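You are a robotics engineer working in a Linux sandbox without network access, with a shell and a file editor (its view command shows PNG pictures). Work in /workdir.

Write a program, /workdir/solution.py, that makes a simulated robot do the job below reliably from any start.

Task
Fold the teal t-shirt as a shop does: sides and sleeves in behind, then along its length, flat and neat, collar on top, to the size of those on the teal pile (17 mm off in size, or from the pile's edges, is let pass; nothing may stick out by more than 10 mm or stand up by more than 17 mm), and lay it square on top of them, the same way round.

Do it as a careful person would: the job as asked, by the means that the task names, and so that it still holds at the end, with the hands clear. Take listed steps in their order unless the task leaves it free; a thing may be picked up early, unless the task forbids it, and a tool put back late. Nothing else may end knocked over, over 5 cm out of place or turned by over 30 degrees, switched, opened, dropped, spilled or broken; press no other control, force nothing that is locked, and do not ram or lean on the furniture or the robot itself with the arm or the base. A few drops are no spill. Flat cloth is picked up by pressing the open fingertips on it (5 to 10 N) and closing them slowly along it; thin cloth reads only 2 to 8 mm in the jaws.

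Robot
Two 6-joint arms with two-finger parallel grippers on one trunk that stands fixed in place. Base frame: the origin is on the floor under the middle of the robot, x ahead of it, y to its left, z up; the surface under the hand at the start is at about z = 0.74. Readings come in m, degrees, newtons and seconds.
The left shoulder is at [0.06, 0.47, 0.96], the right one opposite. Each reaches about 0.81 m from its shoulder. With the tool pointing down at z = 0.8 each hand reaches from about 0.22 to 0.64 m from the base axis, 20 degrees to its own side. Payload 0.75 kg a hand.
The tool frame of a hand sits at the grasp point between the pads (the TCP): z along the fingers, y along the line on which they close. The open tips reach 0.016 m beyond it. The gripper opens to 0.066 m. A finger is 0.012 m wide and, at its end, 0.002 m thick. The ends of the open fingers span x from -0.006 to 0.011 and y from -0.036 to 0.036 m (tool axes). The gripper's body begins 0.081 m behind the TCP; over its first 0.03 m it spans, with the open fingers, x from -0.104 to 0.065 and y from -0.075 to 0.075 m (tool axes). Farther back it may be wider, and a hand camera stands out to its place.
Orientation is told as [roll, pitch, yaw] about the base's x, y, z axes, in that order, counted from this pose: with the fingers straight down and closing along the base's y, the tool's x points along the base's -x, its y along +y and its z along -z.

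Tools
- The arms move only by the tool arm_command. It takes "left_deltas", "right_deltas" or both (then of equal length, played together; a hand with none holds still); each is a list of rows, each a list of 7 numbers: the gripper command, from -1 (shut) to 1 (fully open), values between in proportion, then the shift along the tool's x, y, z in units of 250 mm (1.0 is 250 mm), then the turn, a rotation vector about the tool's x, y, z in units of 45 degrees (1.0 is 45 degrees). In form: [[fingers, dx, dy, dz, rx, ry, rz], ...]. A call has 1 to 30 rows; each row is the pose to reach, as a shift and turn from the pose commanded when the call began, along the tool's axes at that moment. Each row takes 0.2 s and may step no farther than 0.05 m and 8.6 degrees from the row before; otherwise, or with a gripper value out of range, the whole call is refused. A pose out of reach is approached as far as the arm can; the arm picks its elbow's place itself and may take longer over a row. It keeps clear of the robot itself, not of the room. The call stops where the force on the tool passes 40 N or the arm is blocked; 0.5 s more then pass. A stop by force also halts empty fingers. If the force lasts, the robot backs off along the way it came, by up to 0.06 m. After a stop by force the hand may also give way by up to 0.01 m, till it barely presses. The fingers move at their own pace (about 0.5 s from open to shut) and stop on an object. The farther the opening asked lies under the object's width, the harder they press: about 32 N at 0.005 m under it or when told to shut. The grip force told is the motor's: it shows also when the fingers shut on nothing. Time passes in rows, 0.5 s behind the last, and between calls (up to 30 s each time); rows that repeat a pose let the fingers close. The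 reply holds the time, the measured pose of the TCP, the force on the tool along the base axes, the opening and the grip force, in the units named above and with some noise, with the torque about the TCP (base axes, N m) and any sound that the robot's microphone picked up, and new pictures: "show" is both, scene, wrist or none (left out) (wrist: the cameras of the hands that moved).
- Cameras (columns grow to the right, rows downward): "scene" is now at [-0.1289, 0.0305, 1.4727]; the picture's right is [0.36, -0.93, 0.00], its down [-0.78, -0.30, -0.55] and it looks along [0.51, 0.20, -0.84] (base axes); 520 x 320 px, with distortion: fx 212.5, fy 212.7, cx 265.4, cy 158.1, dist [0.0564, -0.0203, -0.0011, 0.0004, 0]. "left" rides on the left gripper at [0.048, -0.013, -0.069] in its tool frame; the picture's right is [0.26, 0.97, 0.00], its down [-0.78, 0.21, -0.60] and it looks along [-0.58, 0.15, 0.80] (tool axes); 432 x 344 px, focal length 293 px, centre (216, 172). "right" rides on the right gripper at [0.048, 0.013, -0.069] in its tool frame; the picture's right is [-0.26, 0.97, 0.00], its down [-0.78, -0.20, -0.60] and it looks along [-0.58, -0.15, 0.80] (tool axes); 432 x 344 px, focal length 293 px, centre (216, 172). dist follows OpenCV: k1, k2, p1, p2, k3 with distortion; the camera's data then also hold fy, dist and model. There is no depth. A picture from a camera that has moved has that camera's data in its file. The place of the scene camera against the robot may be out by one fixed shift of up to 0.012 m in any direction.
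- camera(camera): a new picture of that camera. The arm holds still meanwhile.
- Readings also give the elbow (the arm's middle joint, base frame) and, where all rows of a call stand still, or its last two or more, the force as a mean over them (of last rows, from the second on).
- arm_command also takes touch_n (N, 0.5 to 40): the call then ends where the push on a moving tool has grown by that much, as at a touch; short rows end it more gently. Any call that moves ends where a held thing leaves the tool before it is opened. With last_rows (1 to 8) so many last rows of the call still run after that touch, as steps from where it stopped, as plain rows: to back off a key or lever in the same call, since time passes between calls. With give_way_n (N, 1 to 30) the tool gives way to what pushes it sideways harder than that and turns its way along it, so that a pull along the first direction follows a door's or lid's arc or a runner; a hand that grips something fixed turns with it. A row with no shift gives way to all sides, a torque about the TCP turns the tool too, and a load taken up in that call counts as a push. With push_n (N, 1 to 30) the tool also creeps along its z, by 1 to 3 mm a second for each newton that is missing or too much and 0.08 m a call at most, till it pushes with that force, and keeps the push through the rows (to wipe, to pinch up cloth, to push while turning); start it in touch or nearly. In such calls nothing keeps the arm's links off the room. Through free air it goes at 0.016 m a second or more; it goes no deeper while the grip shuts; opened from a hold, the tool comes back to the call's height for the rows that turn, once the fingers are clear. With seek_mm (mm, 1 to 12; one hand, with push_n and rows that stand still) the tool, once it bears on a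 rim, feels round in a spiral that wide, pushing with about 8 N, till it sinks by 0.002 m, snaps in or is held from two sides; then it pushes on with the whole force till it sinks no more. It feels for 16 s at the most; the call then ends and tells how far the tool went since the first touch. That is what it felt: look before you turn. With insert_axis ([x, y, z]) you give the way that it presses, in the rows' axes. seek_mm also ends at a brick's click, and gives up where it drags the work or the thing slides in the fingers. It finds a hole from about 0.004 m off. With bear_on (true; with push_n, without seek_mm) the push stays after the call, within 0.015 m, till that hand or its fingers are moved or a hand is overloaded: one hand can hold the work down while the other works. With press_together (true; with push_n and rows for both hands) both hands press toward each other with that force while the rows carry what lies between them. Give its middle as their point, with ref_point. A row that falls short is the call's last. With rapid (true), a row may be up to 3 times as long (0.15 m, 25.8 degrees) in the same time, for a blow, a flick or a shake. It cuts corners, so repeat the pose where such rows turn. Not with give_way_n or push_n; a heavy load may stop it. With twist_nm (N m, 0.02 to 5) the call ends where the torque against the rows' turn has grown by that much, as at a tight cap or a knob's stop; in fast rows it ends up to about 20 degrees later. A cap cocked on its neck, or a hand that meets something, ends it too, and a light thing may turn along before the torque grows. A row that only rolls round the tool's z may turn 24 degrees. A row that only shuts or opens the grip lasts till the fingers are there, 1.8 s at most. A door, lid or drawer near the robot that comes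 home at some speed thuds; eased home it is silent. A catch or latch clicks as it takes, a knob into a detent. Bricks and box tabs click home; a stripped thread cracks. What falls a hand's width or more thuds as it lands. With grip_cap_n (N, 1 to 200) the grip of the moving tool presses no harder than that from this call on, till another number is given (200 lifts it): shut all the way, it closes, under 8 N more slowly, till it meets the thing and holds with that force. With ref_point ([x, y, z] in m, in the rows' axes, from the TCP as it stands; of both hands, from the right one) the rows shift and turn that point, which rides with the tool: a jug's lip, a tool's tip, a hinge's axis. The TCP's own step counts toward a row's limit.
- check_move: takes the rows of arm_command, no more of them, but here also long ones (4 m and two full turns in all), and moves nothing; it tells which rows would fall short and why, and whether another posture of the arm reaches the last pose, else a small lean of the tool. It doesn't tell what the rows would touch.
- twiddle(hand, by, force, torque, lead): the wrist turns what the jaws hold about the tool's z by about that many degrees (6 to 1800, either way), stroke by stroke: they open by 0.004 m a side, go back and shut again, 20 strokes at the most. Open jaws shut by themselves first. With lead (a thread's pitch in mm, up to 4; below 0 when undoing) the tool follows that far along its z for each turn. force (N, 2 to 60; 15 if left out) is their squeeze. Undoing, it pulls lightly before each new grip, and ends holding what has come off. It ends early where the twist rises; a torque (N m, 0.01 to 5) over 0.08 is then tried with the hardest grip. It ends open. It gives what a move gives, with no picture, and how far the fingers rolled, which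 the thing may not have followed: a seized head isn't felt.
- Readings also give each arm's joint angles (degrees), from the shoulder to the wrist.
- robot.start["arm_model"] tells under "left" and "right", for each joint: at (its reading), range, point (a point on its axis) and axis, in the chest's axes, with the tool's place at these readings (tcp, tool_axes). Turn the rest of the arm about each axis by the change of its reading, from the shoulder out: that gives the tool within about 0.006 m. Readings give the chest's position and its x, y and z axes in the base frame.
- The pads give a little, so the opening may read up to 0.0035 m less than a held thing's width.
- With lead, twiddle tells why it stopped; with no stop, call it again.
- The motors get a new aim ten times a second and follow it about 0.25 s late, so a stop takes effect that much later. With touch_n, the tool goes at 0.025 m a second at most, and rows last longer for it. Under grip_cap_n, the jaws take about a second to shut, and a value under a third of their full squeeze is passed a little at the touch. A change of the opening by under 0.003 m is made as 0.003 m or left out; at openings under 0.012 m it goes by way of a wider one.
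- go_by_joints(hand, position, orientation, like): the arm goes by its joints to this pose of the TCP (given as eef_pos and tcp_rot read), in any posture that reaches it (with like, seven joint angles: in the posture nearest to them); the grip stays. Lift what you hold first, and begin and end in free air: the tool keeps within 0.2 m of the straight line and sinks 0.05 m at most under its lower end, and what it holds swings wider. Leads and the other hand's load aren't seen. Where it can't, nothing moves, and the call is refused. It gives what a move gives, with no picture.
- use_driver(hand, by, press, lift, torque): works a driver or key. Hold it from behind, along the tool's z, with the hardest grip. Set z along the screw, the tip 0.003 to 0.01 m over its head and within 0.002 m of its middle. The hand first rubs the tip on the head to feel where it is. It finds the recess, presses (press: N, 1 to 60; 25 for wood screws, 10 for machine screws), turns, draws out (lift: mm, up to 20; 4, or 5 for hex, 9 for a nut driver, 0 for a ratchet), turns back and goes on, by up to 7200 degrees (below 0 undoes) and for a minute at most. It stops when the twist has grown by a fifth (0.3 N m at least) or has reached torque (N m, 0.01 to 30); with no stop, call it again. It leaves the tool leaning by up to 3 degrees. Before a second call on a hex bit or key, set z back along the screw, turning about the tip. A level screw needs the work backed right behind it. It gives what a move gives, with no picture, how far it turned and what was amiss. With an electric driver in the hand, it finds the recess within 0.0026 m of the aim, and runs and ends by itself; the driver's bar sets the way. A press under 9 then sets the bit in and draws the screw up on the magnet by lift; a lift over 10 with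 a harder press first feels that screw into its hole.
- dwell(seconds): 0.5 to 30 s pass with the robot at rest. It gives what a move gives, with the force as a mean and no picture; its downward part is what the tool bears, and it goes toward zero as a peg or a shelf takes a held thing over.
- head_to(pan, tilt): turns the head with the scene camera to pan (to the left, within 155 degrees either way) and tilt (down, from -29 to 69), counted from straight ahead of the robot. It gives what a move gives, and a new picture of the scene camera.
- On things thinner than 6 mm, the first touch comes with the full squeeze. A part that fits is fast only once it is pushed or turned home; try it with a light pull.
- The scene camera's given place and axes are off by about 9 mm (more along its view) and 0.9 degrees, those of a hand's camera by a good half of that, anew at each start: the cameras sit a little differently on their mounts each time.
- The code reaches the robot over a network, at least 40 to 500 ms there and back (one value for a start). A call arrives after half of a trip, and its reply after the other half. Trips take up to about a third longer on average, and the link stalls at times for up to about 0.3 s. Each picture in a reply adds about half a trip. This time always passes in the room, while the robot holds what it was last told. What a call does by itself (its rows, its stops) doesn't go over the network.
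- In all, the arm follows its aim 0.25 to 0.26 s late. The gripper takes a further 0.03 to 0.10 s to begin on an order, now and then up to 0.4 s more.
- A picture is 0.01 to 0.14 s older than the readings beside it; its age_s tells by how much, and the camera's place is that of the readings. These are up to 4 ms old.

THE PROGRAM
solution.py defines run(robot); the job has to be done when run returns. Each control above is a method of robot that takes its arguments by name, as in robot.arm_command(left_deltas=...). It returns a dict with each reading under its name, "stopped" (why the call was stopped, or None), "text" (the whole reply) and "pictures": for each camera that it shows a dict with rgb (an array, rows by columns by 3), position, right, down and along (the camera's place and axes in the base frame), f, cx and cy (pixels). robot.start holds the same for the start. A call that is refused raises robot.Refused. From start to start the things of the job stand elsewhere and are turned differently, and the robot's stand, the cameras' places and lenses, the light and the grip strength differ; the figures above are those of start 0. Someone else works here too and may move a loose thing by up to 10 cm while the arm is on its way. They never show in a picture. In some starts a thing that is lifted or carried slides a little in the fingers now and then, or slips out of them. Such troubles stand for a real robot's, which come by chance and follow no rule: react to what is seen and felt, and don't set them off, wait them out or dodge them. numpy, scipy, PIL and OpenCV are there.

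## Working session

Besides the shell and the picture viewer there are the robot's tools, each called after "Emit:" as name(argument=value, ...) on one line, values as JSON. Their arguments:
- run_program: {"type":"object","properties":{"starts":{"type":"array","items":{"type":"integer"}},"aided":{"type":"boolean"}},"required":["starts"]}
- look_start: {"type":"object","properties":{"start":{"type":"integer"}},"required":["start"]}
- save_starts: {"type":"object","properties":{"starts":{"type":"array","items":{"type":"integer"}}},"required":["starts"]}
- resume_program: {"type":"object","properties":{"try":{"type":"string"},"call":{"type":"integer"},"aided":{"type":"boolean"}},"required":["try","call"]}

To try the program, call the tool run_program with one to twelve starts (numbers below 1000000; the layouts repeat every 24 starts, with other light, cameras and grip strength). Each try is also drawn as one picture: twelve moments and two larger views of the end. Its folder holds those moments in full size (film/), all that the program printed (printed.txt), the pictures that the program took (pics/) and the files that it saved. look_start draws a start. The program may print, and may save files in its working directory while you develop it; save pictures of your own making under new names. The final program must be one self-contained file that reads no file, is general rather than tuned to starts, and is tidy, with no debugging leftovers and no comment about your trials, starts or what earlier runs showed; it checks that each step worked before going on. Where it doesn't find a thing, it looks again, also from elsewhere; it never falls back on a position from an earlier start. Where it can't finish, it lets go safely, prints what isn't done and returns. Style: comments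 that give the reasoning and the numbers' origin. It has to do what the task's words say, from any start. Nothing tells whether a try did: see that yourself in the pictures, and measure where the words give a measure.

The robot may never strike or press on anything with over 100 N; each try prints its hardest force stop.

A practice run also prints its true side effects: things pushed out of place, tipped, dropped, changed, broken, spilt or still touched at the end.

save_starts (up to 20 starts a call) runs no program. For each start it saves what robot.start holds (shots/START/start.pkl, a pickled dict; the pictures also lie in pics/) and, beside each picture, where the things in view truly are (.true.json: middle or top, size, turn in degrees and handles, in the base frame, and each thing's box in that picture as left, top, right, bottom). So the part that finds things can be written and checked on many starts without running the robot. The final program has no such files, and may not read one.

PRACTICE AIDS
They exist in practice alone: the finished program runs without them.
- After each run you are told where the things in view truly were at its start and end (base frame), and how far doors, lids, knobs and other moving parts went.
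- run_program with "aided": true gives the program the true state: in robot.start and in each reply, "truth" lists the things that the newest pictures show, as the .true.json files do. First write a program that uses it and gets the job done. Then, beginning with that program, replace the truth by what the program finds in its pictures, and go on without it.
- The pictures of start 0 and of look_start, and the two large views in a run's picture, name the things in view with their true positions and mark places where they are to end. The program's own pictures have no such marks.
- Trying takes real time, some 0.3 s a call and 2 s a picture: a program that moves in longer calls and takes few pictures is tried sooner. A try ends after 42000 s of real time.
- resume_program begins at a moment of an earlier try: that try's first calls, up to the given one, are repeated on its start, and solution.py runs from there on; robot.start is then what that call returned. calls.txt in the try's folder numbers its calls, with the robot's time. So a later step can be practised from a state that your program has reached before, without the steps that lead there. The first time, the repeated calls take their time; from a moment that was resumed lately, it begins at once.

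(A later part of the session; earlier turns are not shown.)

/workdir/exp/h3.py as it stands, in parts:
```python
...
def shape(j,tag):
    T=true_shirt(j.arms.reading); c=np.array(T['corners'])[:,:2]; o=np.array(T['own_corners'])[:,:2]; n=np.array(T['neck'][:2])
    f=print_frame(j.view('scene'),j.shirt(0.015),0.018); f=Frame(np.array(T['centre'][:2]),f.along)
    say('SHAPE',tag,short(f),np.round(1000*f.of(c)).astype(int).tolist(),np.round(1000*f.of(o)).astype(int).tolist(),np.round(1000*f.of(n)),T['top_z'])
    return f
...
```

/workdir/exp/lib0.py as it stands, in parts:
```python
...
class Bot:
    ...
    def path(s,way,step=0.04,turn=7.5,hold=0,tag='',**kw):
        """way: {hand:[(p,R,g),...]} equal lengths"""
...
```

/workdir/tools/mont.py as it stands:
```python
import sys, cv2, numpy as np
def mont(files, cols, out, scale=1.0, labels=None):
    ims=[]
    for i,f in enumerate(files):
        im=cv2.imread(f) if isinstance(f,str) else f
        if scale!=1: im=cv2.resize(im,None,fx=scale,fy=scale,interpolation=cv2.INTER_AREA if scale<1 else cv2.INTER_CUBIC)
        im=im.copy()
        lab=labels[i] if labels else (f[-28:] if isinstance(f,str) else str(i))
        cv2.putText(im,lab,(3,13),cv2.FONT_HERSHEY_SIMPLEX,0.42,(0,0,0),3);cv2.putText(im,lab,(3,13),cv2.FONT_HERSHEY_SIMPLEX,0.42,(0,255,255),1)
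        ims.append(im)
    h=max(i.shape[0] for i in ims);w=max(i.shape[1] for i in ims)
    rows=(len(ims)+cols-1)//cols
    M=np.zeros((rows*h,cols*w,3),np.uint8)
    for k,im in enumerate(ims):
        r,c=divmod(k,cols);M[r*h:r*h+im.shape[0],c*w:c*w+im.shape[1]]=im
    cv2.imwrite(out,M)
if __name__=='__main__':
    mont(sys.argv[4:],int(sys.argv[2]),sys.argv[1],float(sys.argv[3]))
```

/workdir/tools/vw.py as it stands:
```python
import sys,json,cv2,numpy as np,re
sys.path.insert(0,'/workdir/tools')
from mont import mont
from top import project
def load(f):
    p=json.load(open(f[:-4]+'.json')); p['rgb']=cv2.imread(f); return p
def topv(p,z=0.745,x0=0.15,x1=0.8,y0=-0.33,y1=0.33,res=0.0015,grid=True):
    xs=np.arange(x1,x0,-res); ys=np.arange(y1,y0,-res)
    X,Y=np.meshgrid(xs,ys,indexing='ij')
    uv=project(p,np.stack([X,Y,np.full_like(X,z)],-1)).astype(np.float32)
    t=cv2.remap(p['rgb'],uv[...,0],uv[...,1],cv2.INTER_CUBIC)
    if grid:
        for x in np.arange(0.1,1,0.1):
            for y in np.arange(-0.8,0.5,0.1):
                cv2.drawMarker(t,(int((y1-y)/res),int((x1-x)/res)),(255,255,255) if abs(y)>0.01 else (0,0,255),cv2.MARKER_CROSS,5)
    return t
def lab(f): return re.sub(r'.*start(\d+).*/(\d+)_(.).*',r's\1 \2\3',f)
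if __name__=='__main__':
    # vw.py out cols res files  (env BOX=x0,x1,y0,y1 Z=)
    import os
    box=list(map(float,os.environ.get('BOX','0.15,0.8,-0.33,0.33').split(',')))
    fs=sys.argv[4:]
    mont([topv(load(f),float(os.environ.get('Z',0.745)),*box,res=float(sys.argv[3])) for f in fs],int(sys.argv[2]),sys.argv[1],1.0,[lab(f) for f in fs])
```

View /workdir/v/a.png

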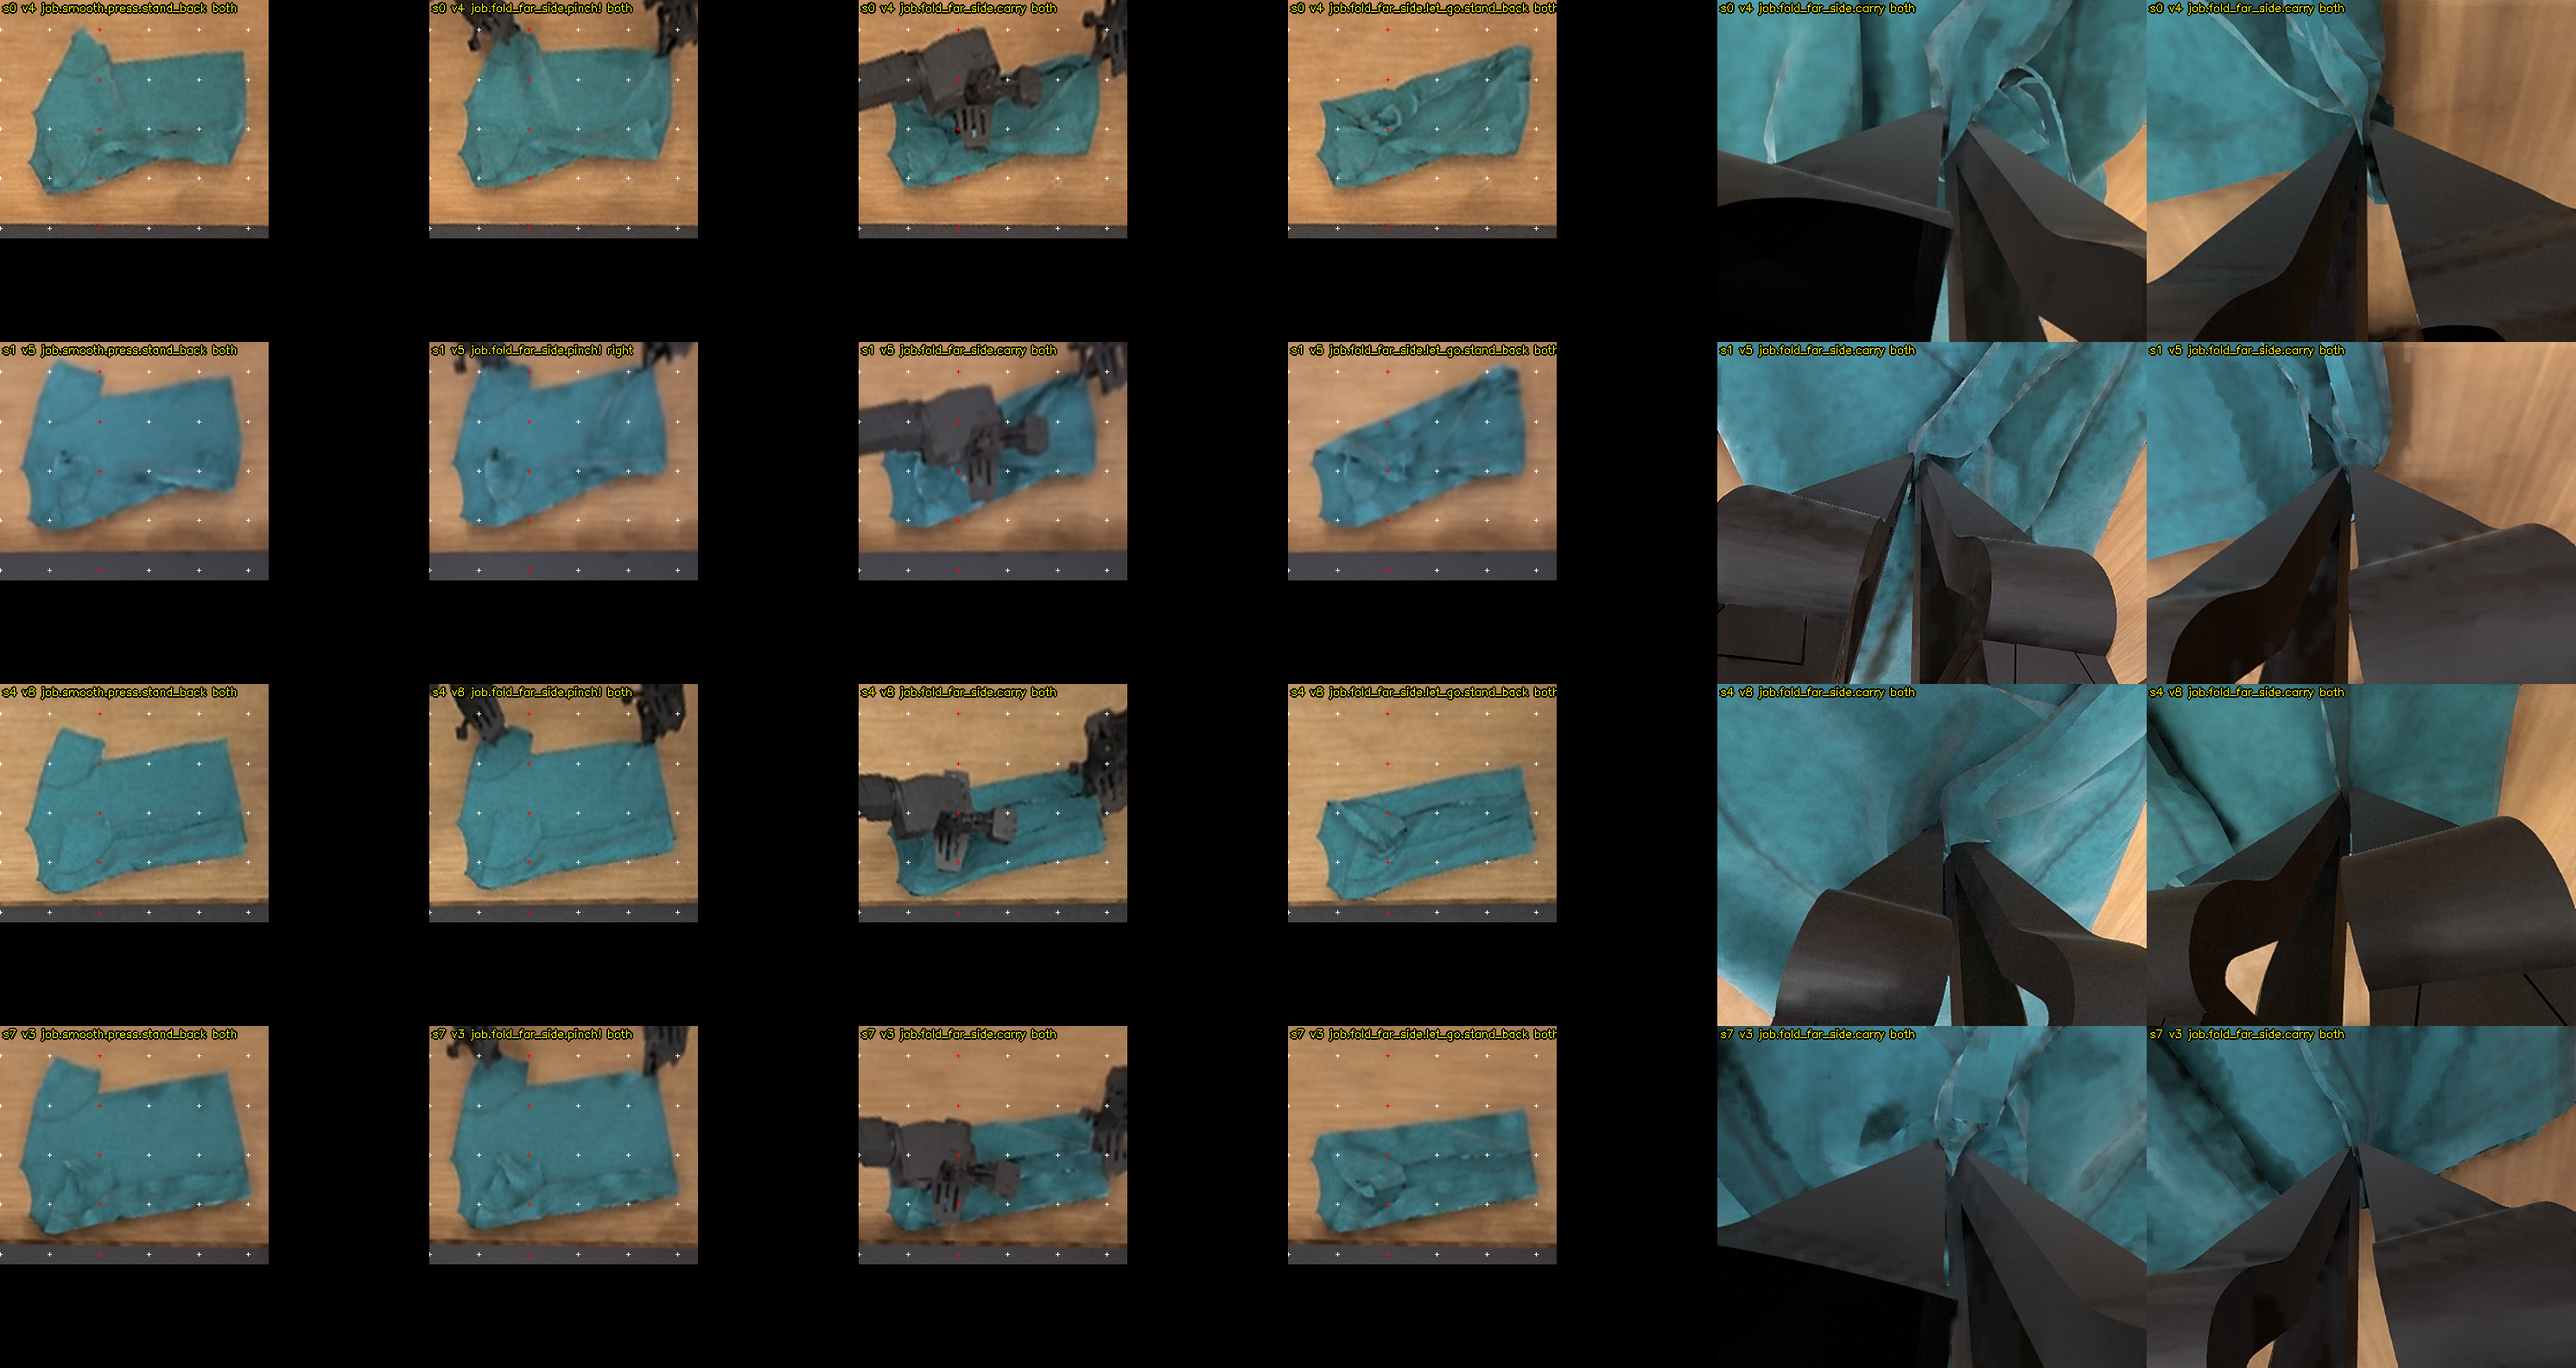

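```bash
cd /workdir && BOX=0.16,0.70,-0.36,0.30 python3 tools/pics.py v/a.png 6 0.95 044 'top:spread.let_go:-1,top:lay_crosswise.carry:-1,top:fold_near_side.carry:-1,top:fold_near_side.let_go:-1,top:smooth.press!:0,top:smooth.press.stand_back:0' 0,1,2,4,8,11 2>&1 | tail -3; for s in 0 1 4; do grep -n "" runs/044_start$s/log.txt | sed -n '/lay_crosswise.carry/,/smooth.press.stand/p' | cut -c1-250 | tail -32|head -20; done
```

```text
97:     right tip [0.4997, -0.1385, 1.154] [42.1, 4.7, -58.2] err [0, 3, -23] F [0.9, -0.7, -0.4] gap 0.0026  
98:     shirt [[0.507, -0.128, 0.848], [0.503, -0.142, 1.147], [0.499, 0.163, 1.241], [0.492, 0.092, 0.778]] [0.567, 0.178, 0.994] 1.257
99:[25] job.lay_crosswise.carry both t=81.0 real=582  
100:     left tip [0.5003, 0.1626, 1.2487] [31.2, -32.6, -83.8] err [0, 1, -11] F [-3.6, 1.0, -3.5] gap 0.0018  
101:     right tip [0.5001, -0.139, 1.1568] [42.6, 4.6, -58.1] err [0, 3, -20] F [1.5, 1.3, -0.1] gap 0.0026  
102:     shirt [[0.495, -0.14, 0.852], [0.503, -0.142, 1.15], [0.5, 0.164, 1.238], [0.5, 0.106, 0.773]] [0.57, 0.187, 0.992] 1.255
103:[26] job.lay_crosswise.carry both t=83.3 real=602  
104:     left tip [0.6997, 0.1634, 1.2045] [66.2, -38.8, -100.5] err [0, 1, -6] F [0.4, -0.8, -0.1] gap 0.0018  
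105:     right tip [0.7003, -0.1418, 1.1158] [61.2, -2.3, -61.4] err [0, 0, -11] F [-2.6, -0.6, -1.9] gap 0.0026  
106:     shirt [[0.732, -0.144, 0.812], [0.706, -0.145, 1.11], [0.705, 0.164, 1.194], [0.743, 0.115, 0.743]] [0.792, 0.19, 0.956] 1.209
107:[27] job.lay_crosswise.carry both t=87.2 real=637  
108:     left tip [0.2519, 0.1665, 0.9237] [0.0, 0.5, -74.8] err [2, 1, -6] F [1.9, -3.1, -0.7] gap 0.0021  
109:     right tip [0.2778, -0.1465, 0.8544] [0.2, -0.5, -59.7] err [3, -1, -4] F [1.3, 0.5, -0.6] gap 0.0026  
110:     shirt [[0.52, -0.142, 0.742], [0.278, -0.153, 0.85], [0.245, 0.171, 0.919], [0.605, 0.095, 0.749]] [0.388, 0.196, 0.742] 0.932
111:[28] job.fold_near_side.carry both t=90.5 real=669  
112:     left tip [0.3683, 0.1717, 0.7527] [-0.3, 0.2, -90.0] err [-6, 0, -3] F [-2.2, -0.6, 1.2] gap 0.0021  
113:     right tip [0.3013, -0.1495, 0.7503] [-0.1, -0.5, -79.8] err [-3, -3, -4] F [-1.7, -1.0, 1.8] gap 0.0026  
114:     shirt [[0.524, -0.143, 0.742], [0.3, -0.155, 0.746], [0.361, 0.176, 0.753], [0.603, 0.094, 0.749]] [0.391, 0.198, 0.742] 0.779
115:[29] job.fold_near_side.let_go.stand_back both t=96.0 real=700  
116:     left tip [0.2974, 0.4516, 1.1086] [-1.0, -24.3, -19.7] err [-3, 2, -11] F [0.0, 0.6, -1.7] gap 0.0658  
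135:     right tip [0.4989, -0.1266, 1.1541] [41.9, 5.1, -58.0] err [-1, 2, -23] F [0.1, 1.8, -0.3] gap 0.0026  
136:     shirt [[0.527, -0.119, 0.863], [0.5, -0.134, 1.154], [0.51, 0.133, 1.269], [0.475, 0.163, 0.805]] [0.526, 0.151, 1.017] 1.275
137:[37] job.lay_crosswise.carry both t=98.6 real=814  
138:     left tip [0.5023, 0.1477, 1.2552] [32.3, -35.0, -84.5] err [2, -1, -5] F [1.3, -0.8, 2.2] gap 0.003  
139:     right tip [0.4998, -0.1273, 1.1566] [42.3, 5.1, -58.1] err [0, 2, -20] F [0.8, 1.6, -0.1] gap 0.0026  
140:     shirt [[0.519, -0.124, 0.864], [0.501, -0.134, 1.157], [0.515, 0.136, 1.272], [0.49, 0.162, 0.803]] [0.538, 0.153, 1.018] 1.278
141:[38] job.lay_crosswise.carry both t=100.9 real=834  
142:     left tip [0.7065, 0.1461, 1.1887] [66.2, -39.9, -101.0] err [6, -3, -21] F [2.5, -2.1, 0.7] gap 0.003 !!slack -0.006 
143:     right tip [0.7, -0.1271, 1.1142] [62.5, -1.6, -61.1] err [0, 2, -13] F [-4.8, -1.3, -1.9] gap 0.0026  
144:     shirt [[0.764, -0.154, 0.83], [0.701, -0.133, 1.113], [0.713, 0.137, 1.211], [0.756, 0.159, 0.742]] [0.777, 0.162, 0.959] 1.216
145:[39] job.lay_crosswise.carry both t=104.8 real=879  
146:     left tip [0.2507, 0.1628, 0.928] [-0.3, 0.3, -75.1] err [1, -3, -2] F [1.5, -3.3, -1.0] gap 0.0029  
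147:     right tip [0.2774, -0.1446, 0.8559] [0.1, -0.1, -59.6] err [2, 1, -2] F [0.5, 1.6, 1.1] gap 0.0026  
148:     shirt [[0.499, -0.14, 0.742], [0.28, -0.15, 0.861], [0.265, 0.145, 0.925], [0.571, 0.16, 0.745]] [0.323, 0.232, 0.742] 0.941
149:[40] job.fold_near_side.carry both t=108.0 real=925  
150:     left tip [0.3542, 0.1653, 0.7577] [-0.6, 0.0, -89.9] err [-6, -4, 2] F [-2.7, -0.7, 1.2] gap 0.003  
151:     right tip [0.2821, -0.1495, 0.7535] [-0.2, -0.5, -79.8] err [-3, -2, 0] F [-1.7, 0.9, 1.2] gap 0.0026  
152:     shirt [[0.508, -0.142, 0.742], [0.283, -0.155, 0.758], [0.363, 0.143, 0.751], [0.569, 0.159, 0.746]] [0.325, 0.236, 0.742] 0.778
153:[41] job.fold_near_side.let_go.stand_back both t=113.5 real=960  
154:     left tip [0.2984, 0.4507, 1.1148] [-1.1, -24.0, -19.5] err [-2, 1, -5] F [-0.1, 0.7, -2.7] gap 0.0658  
87:     right tip [0.498, -0.1385, 1.159] [42.4, 5.0, -58.2] err [-2, 3, -18] F [-0.6, -0.5, -1.0] gap 0.0025  
88:     shirt [[0.506, -0.147, 0.867], [0.501, -0.146, 1.157], [0.501, 0.15, 1.248], [0.482, 0.128, 0.787]] [0.54, 0.198, 1.011] 1.26
89:[22] job.lay_crosswise.carry both t=62.4 real=560  
90:     left tip [0.4991, 0.1571, 1.2515] [31.0, -32.4, -83.7] err [-1, -5, -8] F [-1.2, 0.6, -1.8] gap 0.0027  
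91:     right tip [0.4988, -0.139, 1.1617] [42.7, 4.9, -58.2] err [-1, 3, -15] F [0.3, 1.3, -1.2] gap 0.0025  
92:     shirt [[0.49, -0.153, 0.871], [0.501, -0.146, 1.159], [0.502, 0.151, 1.251], [0.485, 0.13, 0.784]] [0.545, 0.204, 1.01] 1.261
93:[23] job.lay_crosswise.carry both t=64.4 real=577  
94:     left tip [0.7, 0.1564, 1.2005] [65.4, -38.3, -100.1] err [0, -6, -10] F [1.1, -0.3, 1.1] gap 0.0027  
95:     right tip [0.6987, -0.1421, 1.1169] [60.7, -2.0, -61.7] err [-1, 0, -10] F [-4.6, -2.9, -2.0] gap 0.0025  
96:     shirt [[0.708, -0.163, 0.827], [0.698, -0.144, 1.112], [0.699, 0.147, 1.205], [0.735, 0.134, 0.741]] [0.756, 0.195, 0.958] 1.21
97:[24] job.lay_crosswise.carry both t=67.9 real=608  
98:     left tip [0.2517, 0.1643, 0.9245] [0.1, 1.0, -75.2] err [2, -2, -5] F [1.0, -2.7, -0.6] gap 0.0027  
99:     right tip [0.2763, -0.1454, 0.8596] [0.3, 0.0, -60.1] err [1, 1, 2] F [0.5, 2.4, 0.5] gap 0.0023  
100:     shirt [[0.494, -0.171, 0.742], [0.284, -0.155, 0.865], [0.252, 0.16, 0.916], [0.585, 0.16, 0.747]] [0.339, 0.231, 0.742] 0.935
101:[25] job.fold_near_side.carry both t=70.8 real=639  
102:     left tip [0.3858, 0.1593, 0.7516] [-1.0, 0.9, -90.0] err [-10, 1, -4] F [-2.2, 1.1, 0.7] gap 0.0027  
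103:     right tip [0.2871, -0.1518, 0.7538] [-0.3, -0.5, -80.2] err [-6, -1, 0] F [-1.0, -0.7, 0.6] gap 0.0023  
104:     shirt [[0.499, -0.174, 0.742], [0.291, -0.161, 0.759], [0.386, 0.156, 0.744], [0.584, 0.16, 0.747]] [0.341, 0.233, 0.742] 0.772
105:[26] job.fold_near_side.let_go.stand_back both t=75.7 real=664  
106:     left tip [0.2972, 0.4481, 1.1113] [-0.3, -23.7, -20.5] err [-3, -2, -9] F [-0.4, -1.1, -1.6] gap 0.0661  
```

View /workdir/v/a.png

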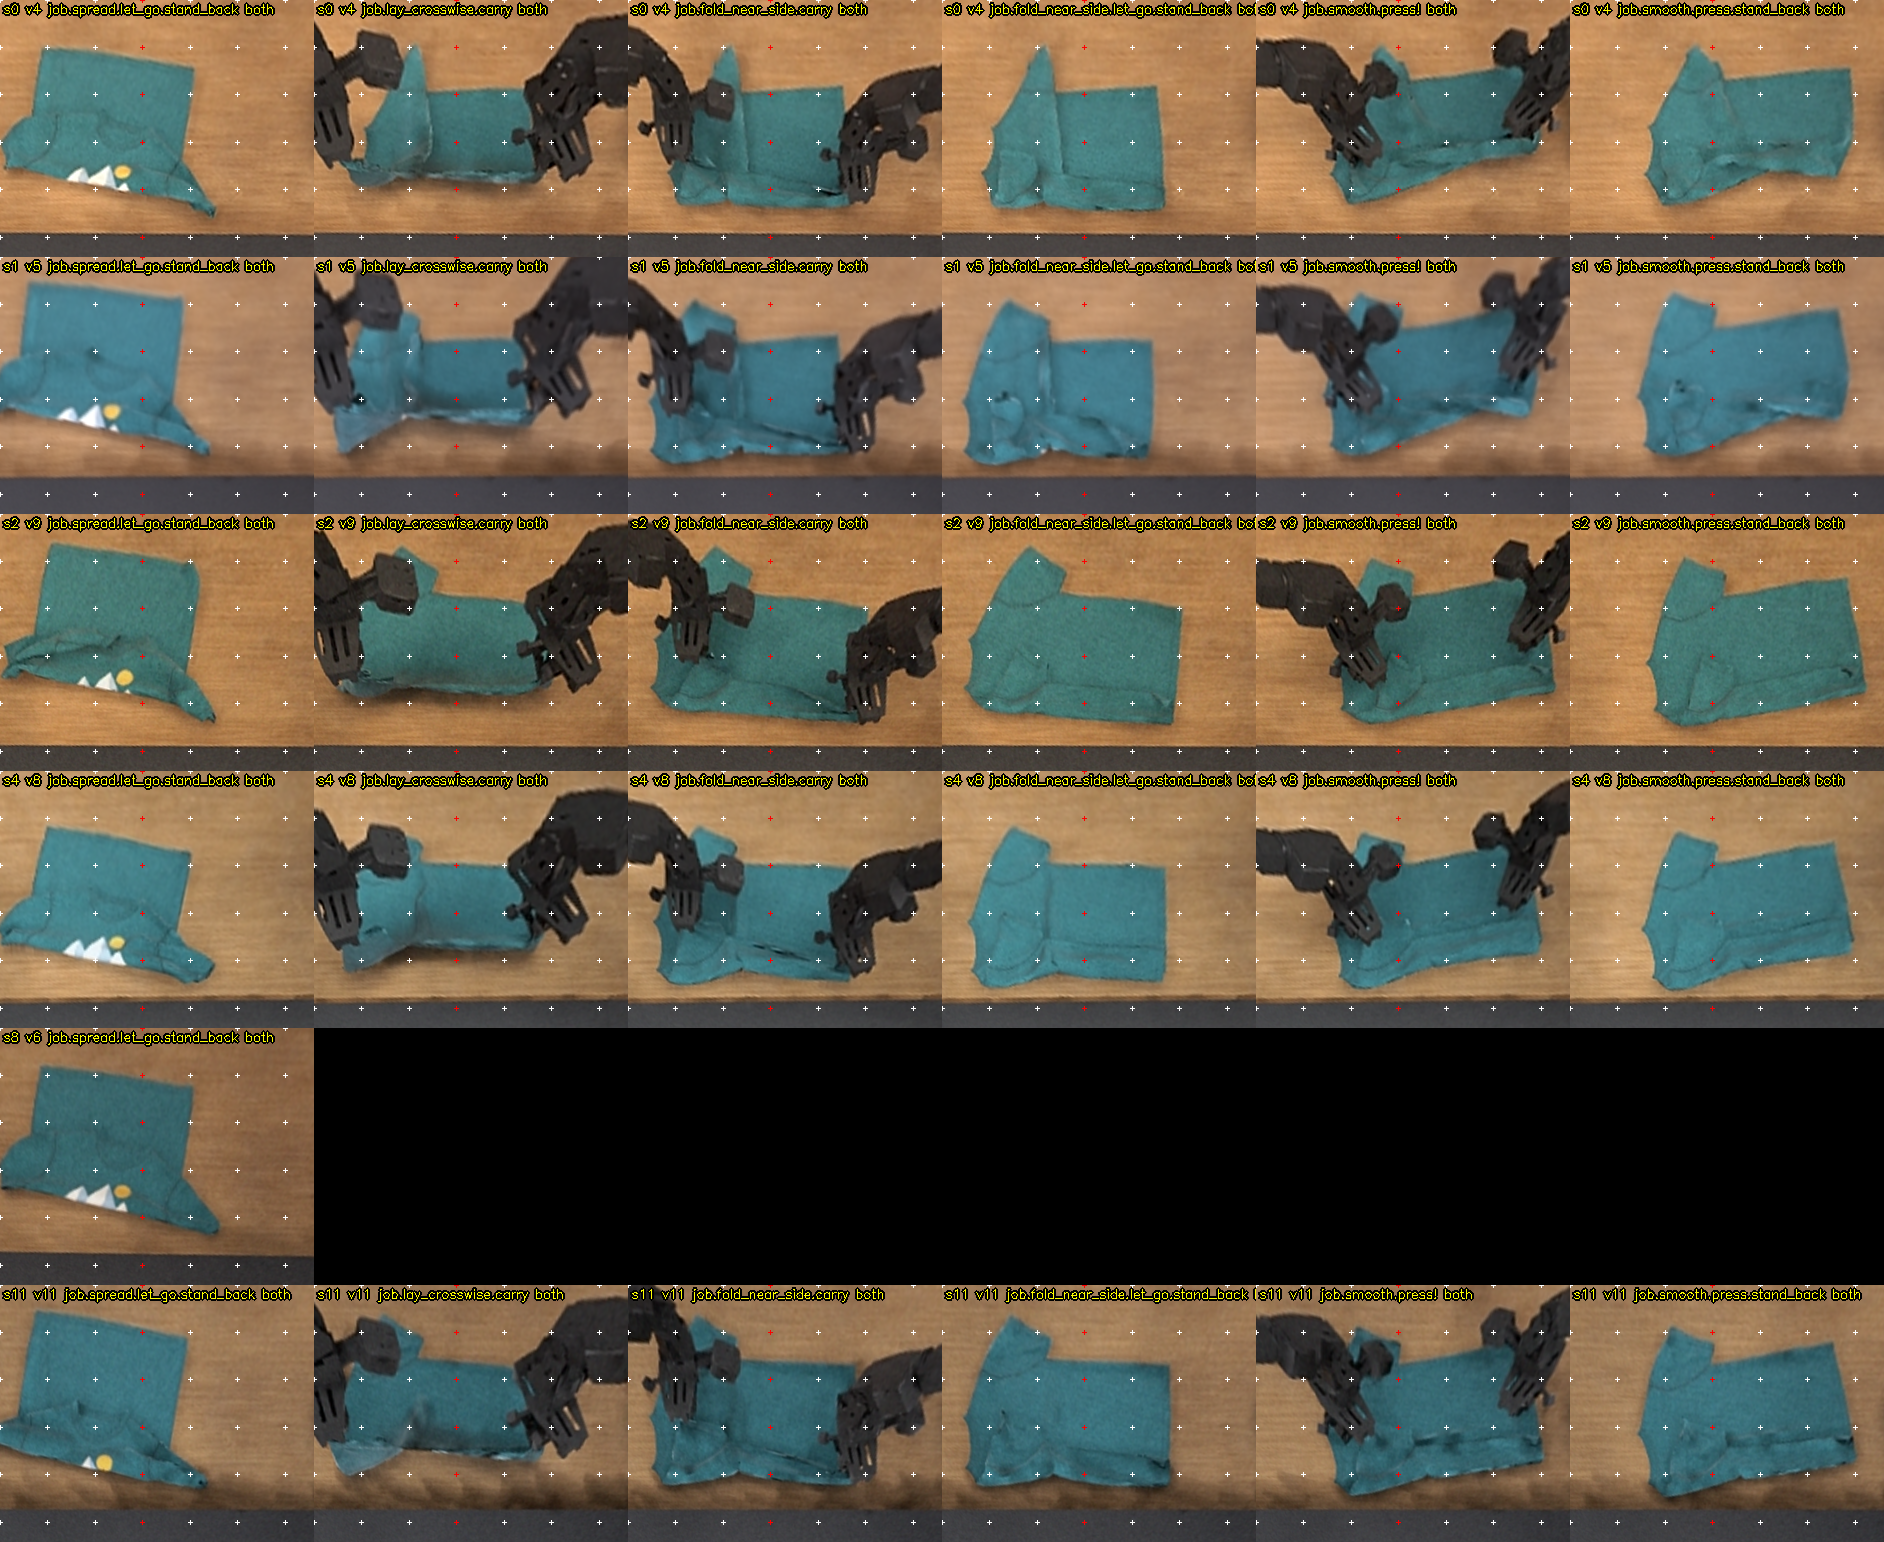

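```bash
cd /workdir && ls runs | sed 's/_start.*//' | sort | uniq -c | awk '{printf "%s:%s ",$2,$1}'; ls -t exp | head -40 | tr '\n' ' '; grep "^\[" runs/024_start0/log.txt | cut -c1-110; BOX=0.16,0.76,-0.36,0.34 python3 tools/pics.py v/a.png 7 0.75 024 'top:.' 0
```

```text
002:1 003:1 004:6 005:8 006:4 007:12 008:12 009:12 010:12 011:12 012:1 013:1 014:1 015:1 016:1 017:1 018:1 019:1 020:1 021:10 022:1 023:12 024:12 025:1 026:1 027:1 028:12 029:1 030:1 031:1 032:1 033:6 034:1 035:1 036:1 037:1 038:1 039:1 040:1 041:1 042:1 043:12 044:12 g2.py h4.py h3.py h2.py h1.py g1.py f4.py f3.py f2.py f1.py c2.py c1.py t3.py t2.py t1.py e9.py lib2.py e8.py lib1.py e7.py e6.py lib0.py e5.py e4.py e3.py e2.py e1.py [1] job.calibrate.stand_back both t=2.3 real=3  
[2] job.calibrate head_to t=4.3 real=5  
[3] job.calibrate both t=7.4 real=8  
[4] job.calibrate both t=9.8 real=11  
[5] job.calibrate both t=12.2 real=14  
[6] job.calibrate both t=14.9 real=17  
[7] job.calibrate both t=17.7 real=20  
[8] job.calibrate.stand_back both t=21.2 real=24  
[9] job.spread.pinch both t=24.7 real=28  
[10] job.spread.pinch both t=26.6 real=44  
[11] job.spread.pinch both t=27.7 real=67  
[12] job.spread.pinch! both t=36.5 real=296  
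[13] job.spread.carry both t=40.1 real=403  
[14] job.spread.carry both t=42.4 real=451  
[15] job.spread.carry both t=46.5 real=538  
[16] job.spread.let_go.stand_back both t=50.6 real=586  
[17] job.lay_crosswise.pinch both t=54.9 real=591  
[18] job.lay_crosswise.pinch both t=56.9 real=600  
[19] job.lay_crosswise.pinch both t=57.9 real=609  
[20] job.lay_crosswise.pinch! both t=62.5 real=690  
[21] job.lay_crosswise.carry both t=67.9 real=794  
[22] job.lay_crosswise.carry both t=70.2 real=835  
[23] job.lay_crosswise.carry both t=74.1 real=921  
[24] job.fold_near_side.carry both t=77.4 real=992  
[25] job.fold_near_side.let_go.stand_back both t=82.9 real=1040  
[26] job.smooth.press both t=86.4 real=1043  
[27] job.smooth.press! both t=88.7 real=1072  
[28] job.smooth.press.stand_back both t=92.6 real=1108  
[29] job.fold_far_side.pinch both t=96.7 real=1112  
[30] job.fold_far_side.pinch both t=98.7 real=1119  
[31] job.fold_far_side.pinch both t=99.8 real=1128  
[32] job.fold_far_side.pinch! both t=103.5 real=1209  
[33] job.fold_far_side.carry both t=107.5 real=1294  
[34] job.fold_far_side.let_go.stand_back both t=113.1 real=1346  
[35] job.turn_strip.press both t=116.8 real=1352  
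[36] job.turn_strip.press! both t=120.9 real=1433  
[37] job.turn_strip.press.stand_back both t=125.3 real=1470  
[38] job.fold_length.pinch both t=129.6 real=1474  
[39] job.fold_length.pinch both t=131.5 real=1475  
[40] job.fold_length.pinch both t=132.7 real=1481  
[41] job.fold_length.pinch! both t=141.1 real=1624  
[42] job.fold_length.carry both t=144.1 real=1674  
[43] job.fold_length.carry both t=147.9 real=1739  
[44] job.fold_length.let_go.stand_back both t=150.6 real=1787  ['left hand out of reach, approached as far as 
[45] job.look_down right t=154.5 real=1844  
[46] job.stand_back both t=158.2 real=1881  
[47] job.transport.press right t=162.0 real=1886  
[48] job.transport.press! right t=166.7 real=1969  
[49] job.transport.press.stand_back right t=170.5 real=2004  
[50] job.transport.pinch right t=173.8 real=2007  
[51] job.transport.pinch right t=175.3 real=2011  
[52] job.transport.pinch right t=176.4 real=2030  
[53] job.transport.pinch! right t=179.9 real=2114  
[54] job.transport.carry right t=183.9 real=2210  
[55] job.transport.carry right t=186.9 real=2281  
[56] job.transport.let_go.stand_back right t=191.6 real=2327  
[57] job.look_down right t=193.6 real=2330  
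```

View /workdir/v/a.png

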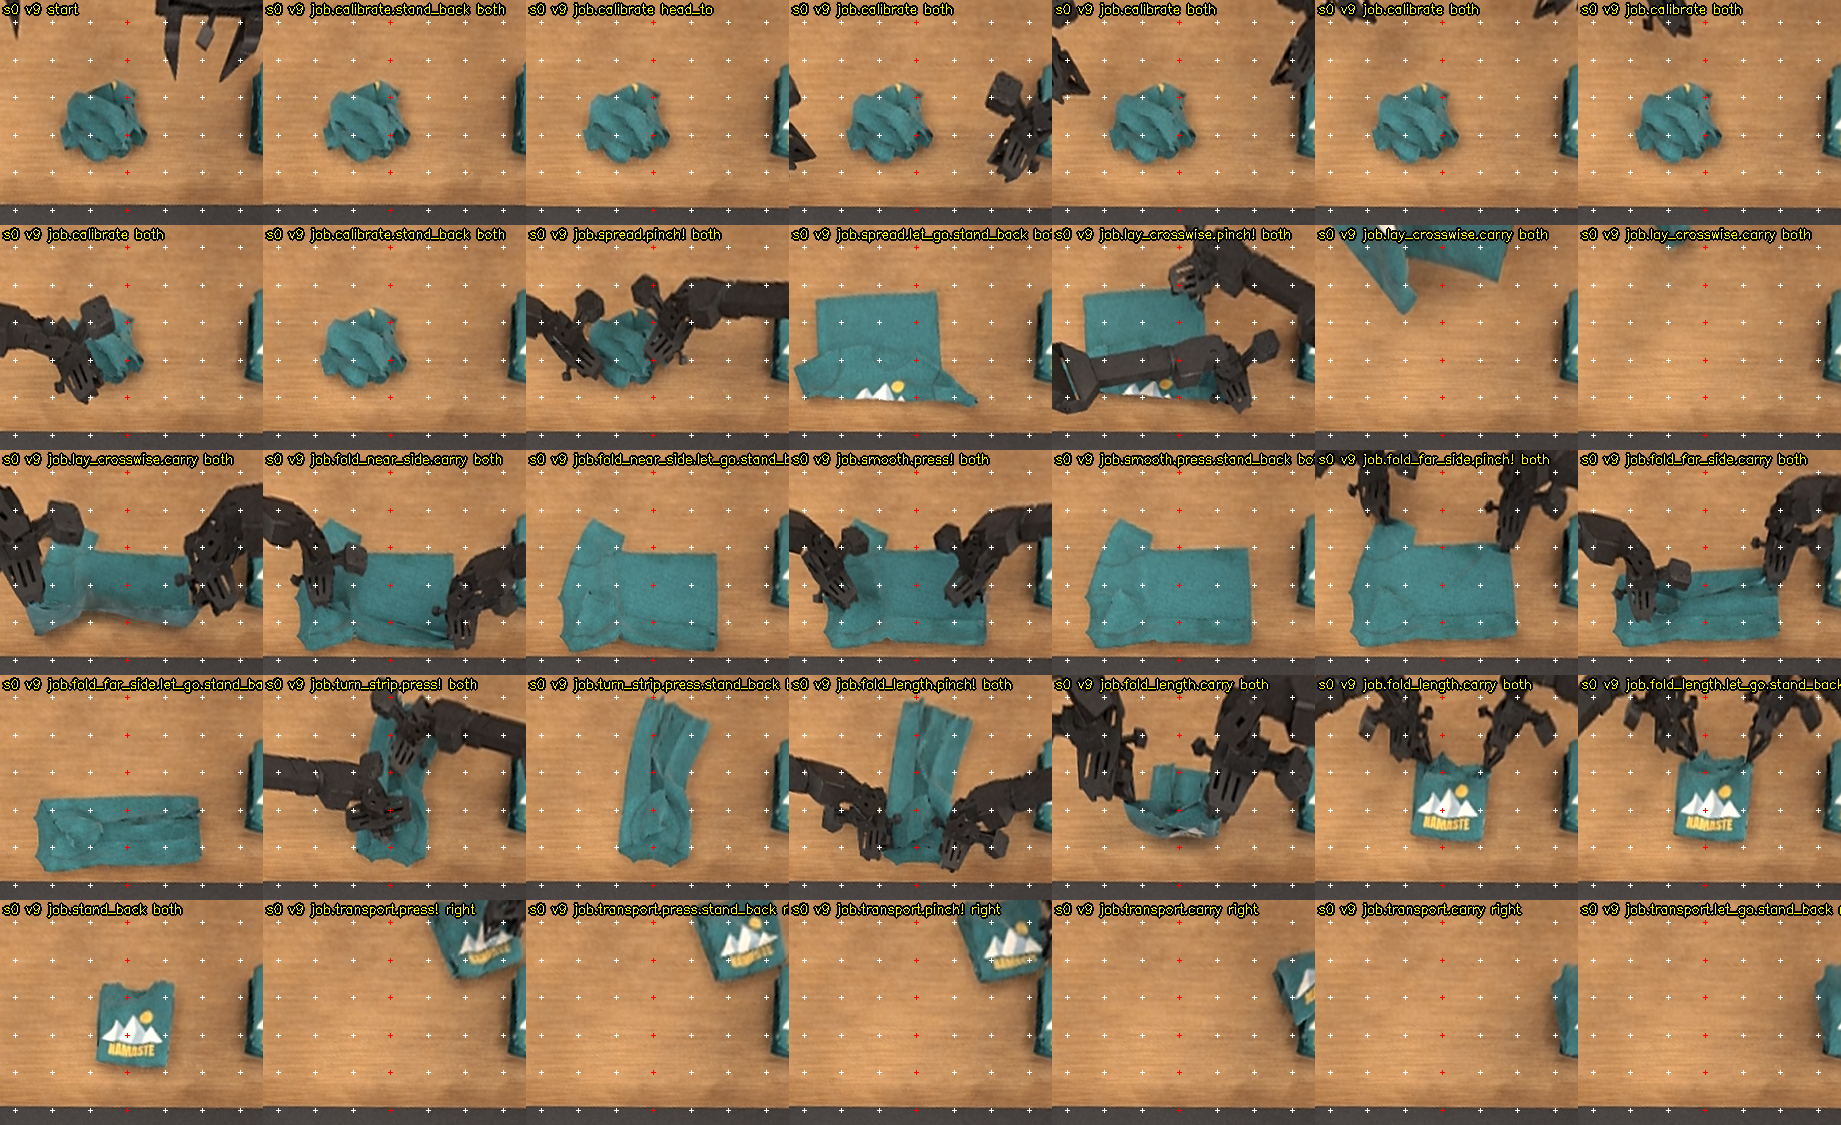

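```bash
cd /workdir && for r in 024 028 033; do BOX=0.16,0.76,-0.26,0.26 python3 tools/pics.py v/b$r.png 12 0.6 $r 'top:turn_strip.press.stand_back:-1' ; BOX=0.16,0.76,-0.26,0.26 python3 tools/pics.py v/c$r.png 12 0.6 $r 'top:(fold_length.let_go|job.stand_back):-1' ; done 2>&1 | tail -3; python3 - <<'E'
import cv2,numpy as np,os
ims=[cv2.imread(f'/workdir/v/{a}{r}.png') for r in ('024','028','033') for a in 'bc' if os.path.exists(f'/workdir/v/{a}{r}.png')]
W=max(i.shape[1] for i in ims)
cv2.imwrite('/workdir/v/a.png',np.vstack([np.pad(i,((0,0),(0,W-i.shape[1]),(0,0))) for i in ims]))
E
for r in 028 033; do grep "^\[" runs/${r}_start*/log.txt | cut -d' ' -f2 | sort | uniq -c | head -30; done; cat exp/g1.py
```

```text
  File "/workdir/tools/mont.py", line 11, in mont
    h=max(i.shape[0] for i in ims);w=max(i.shape[1] for i in ims)
ValueError: max() iterable argument is empty
     72 job.calibrate
     24 job.calibrate.stand_back
     11 job.fold_far_side.carry
     11 job.fold_far_side.let_go.stand_back
     37 job.fold_far_side.pinch
     12 job.fold_far_side.pinch!
     20 job.fold_length.carry
      7 job.fold_length.let_go.stand_back
     78 job.fold_length.pinch
     22 job.fold_length.pinch!
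     11 job.fold_near_side.carry
     11 job.fold_near_side.let_go.stand_back
     44 job.lay_crosswise.carry
     33 job.lay_crosswise.pinch
     11 job.lay_crosswise.pinch!
     11 job.look_down
     12 job.smooth.press
     12 job.smooth.press!
     12 job.smooth.press.stand_back
     39 job.spread.carry
     12 job.spread.let_go.stand_back
     39 job.spread.pinch
     13 job.spread.pinch!
      7 job.stage.press
      7 job.stage.press!
      7 job.stage.press.stand_back
     11 job.stand_back
      5 job.tow_onto_pile
     12 job.tow_onto_pile.carry
      4 job.tow_onto_pile.let_go.stand_back
      6 job
      4 job.press
      4 job.press!
      4 job.press.stand_back
     48 job.shove
      6 job.stand_back
P=dict(span=0.33,cuff=0.006,pull=0.025,short=0.0,pre=-20)
def job(robot):
    k=variant('g1')
    if k%2: P.update(span=0.315)
    say('variant',k,P)
    j=Job(robot); robot.job=j
    j.calibrate(); j.find_pile()
    pickle.dump((j.correction,tuple(j.pile)),open('state.pkl','wb'))
    j.spread()
    try: j.lay_crosswise()
    except Trouble as e:
        if 'come open' not in str(e): raise
        say('AGAIN'); j.spread((90,-90)); j.lay_crosswise()
    j.fold_near_side(); j.smooth()
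    if j.body_frame(j.shirt())[1]<0.43: j.smooth()
    j.fold_far_side(); j.turn_strip(); j.fold_length()
    j.look_down(j.pile.origin,0.06); j.stand_back()
    j.stage(); j.tow_onto_pile(); tell(j,'laid'); j.look_down(j.pile.origin,0.06); j.stand_back(); tell(j,'end')
```

View /workdir/v/a.png

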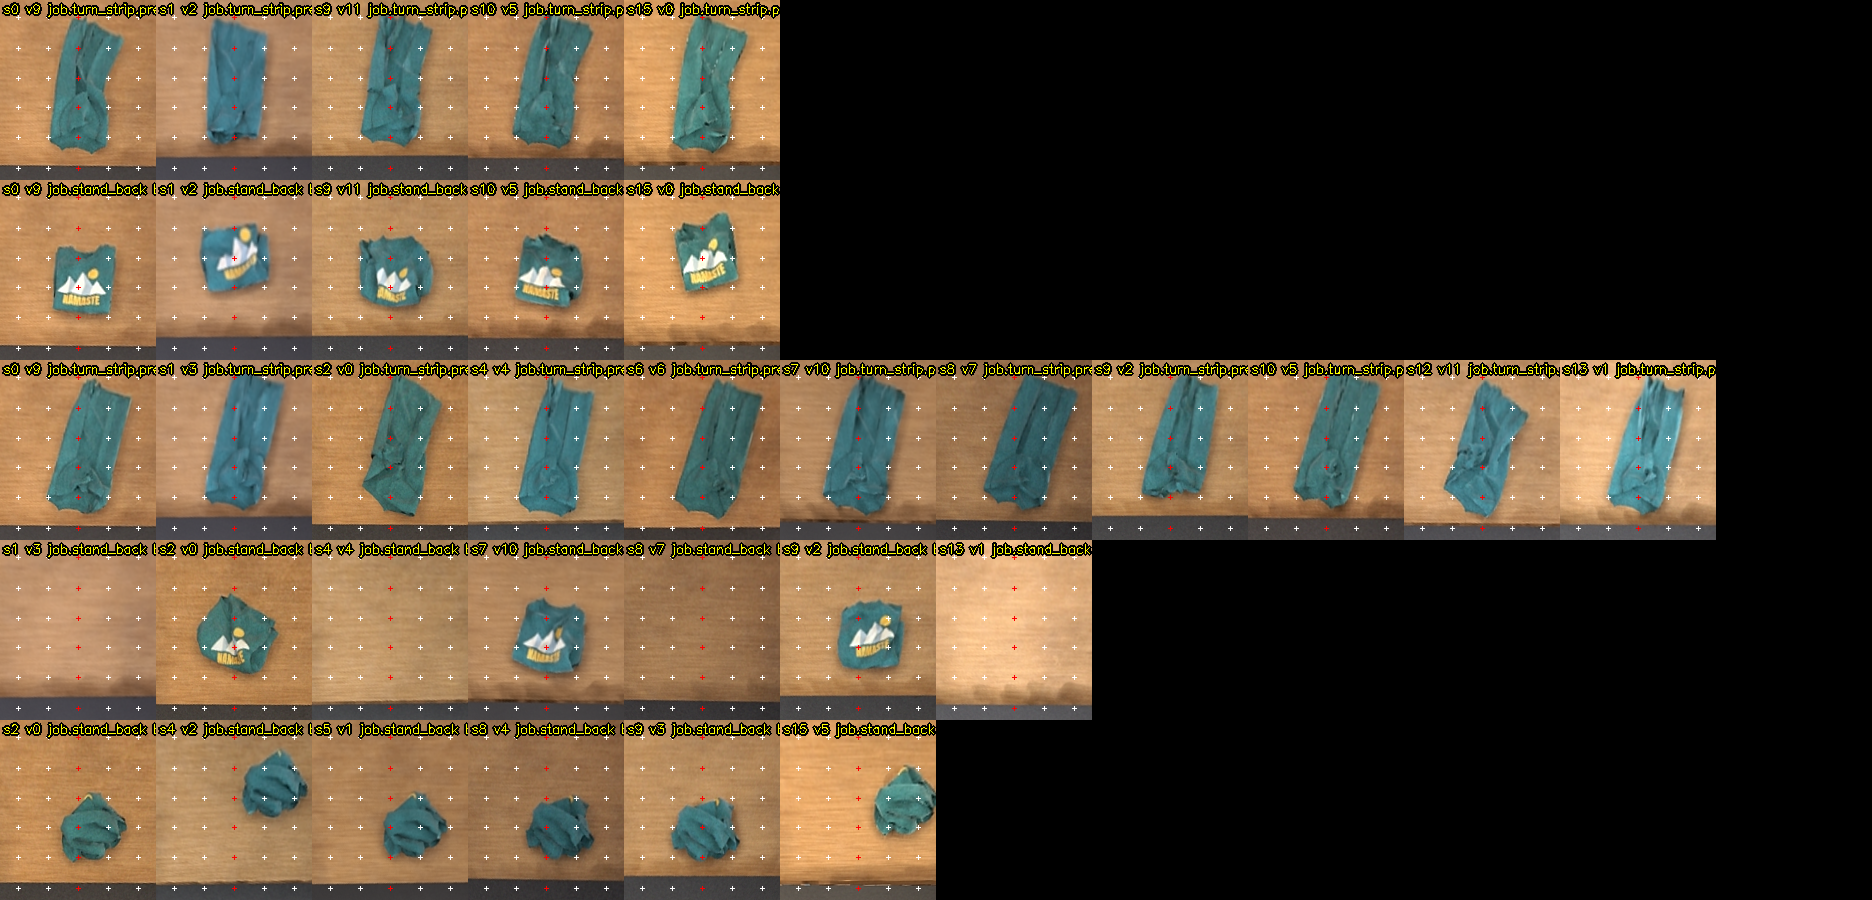

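```bash
cd /workdir && ls runs/044_start4 runs/044_start4/film; python3 tools/pics.py v/a.png 6 0.75 044 'l:fold_length.pinch :0,r:fold_length.pinch :0' 2,4,6,7,9,10,12,13 ; python3 -c "
import cv2
im=cv2.imread('/workdir/runs/044_start2/film.png'); print(im.shape)"
```

```text
runs/044_start4:
calls.txt
film
film.png
log.pkl
log.txt
pics
printed.txt
solution.py
state.pkl

runs/044_start4/film:
00_0s.png
01_7s.png
02_12s.png
03_22s.png
04_39s.png
05_58s.png
06_64s.png
07_76s.png
08_92s.png
09_103s.png
10_120s.png
11_134s.png
(1000, 1280, 3)
```

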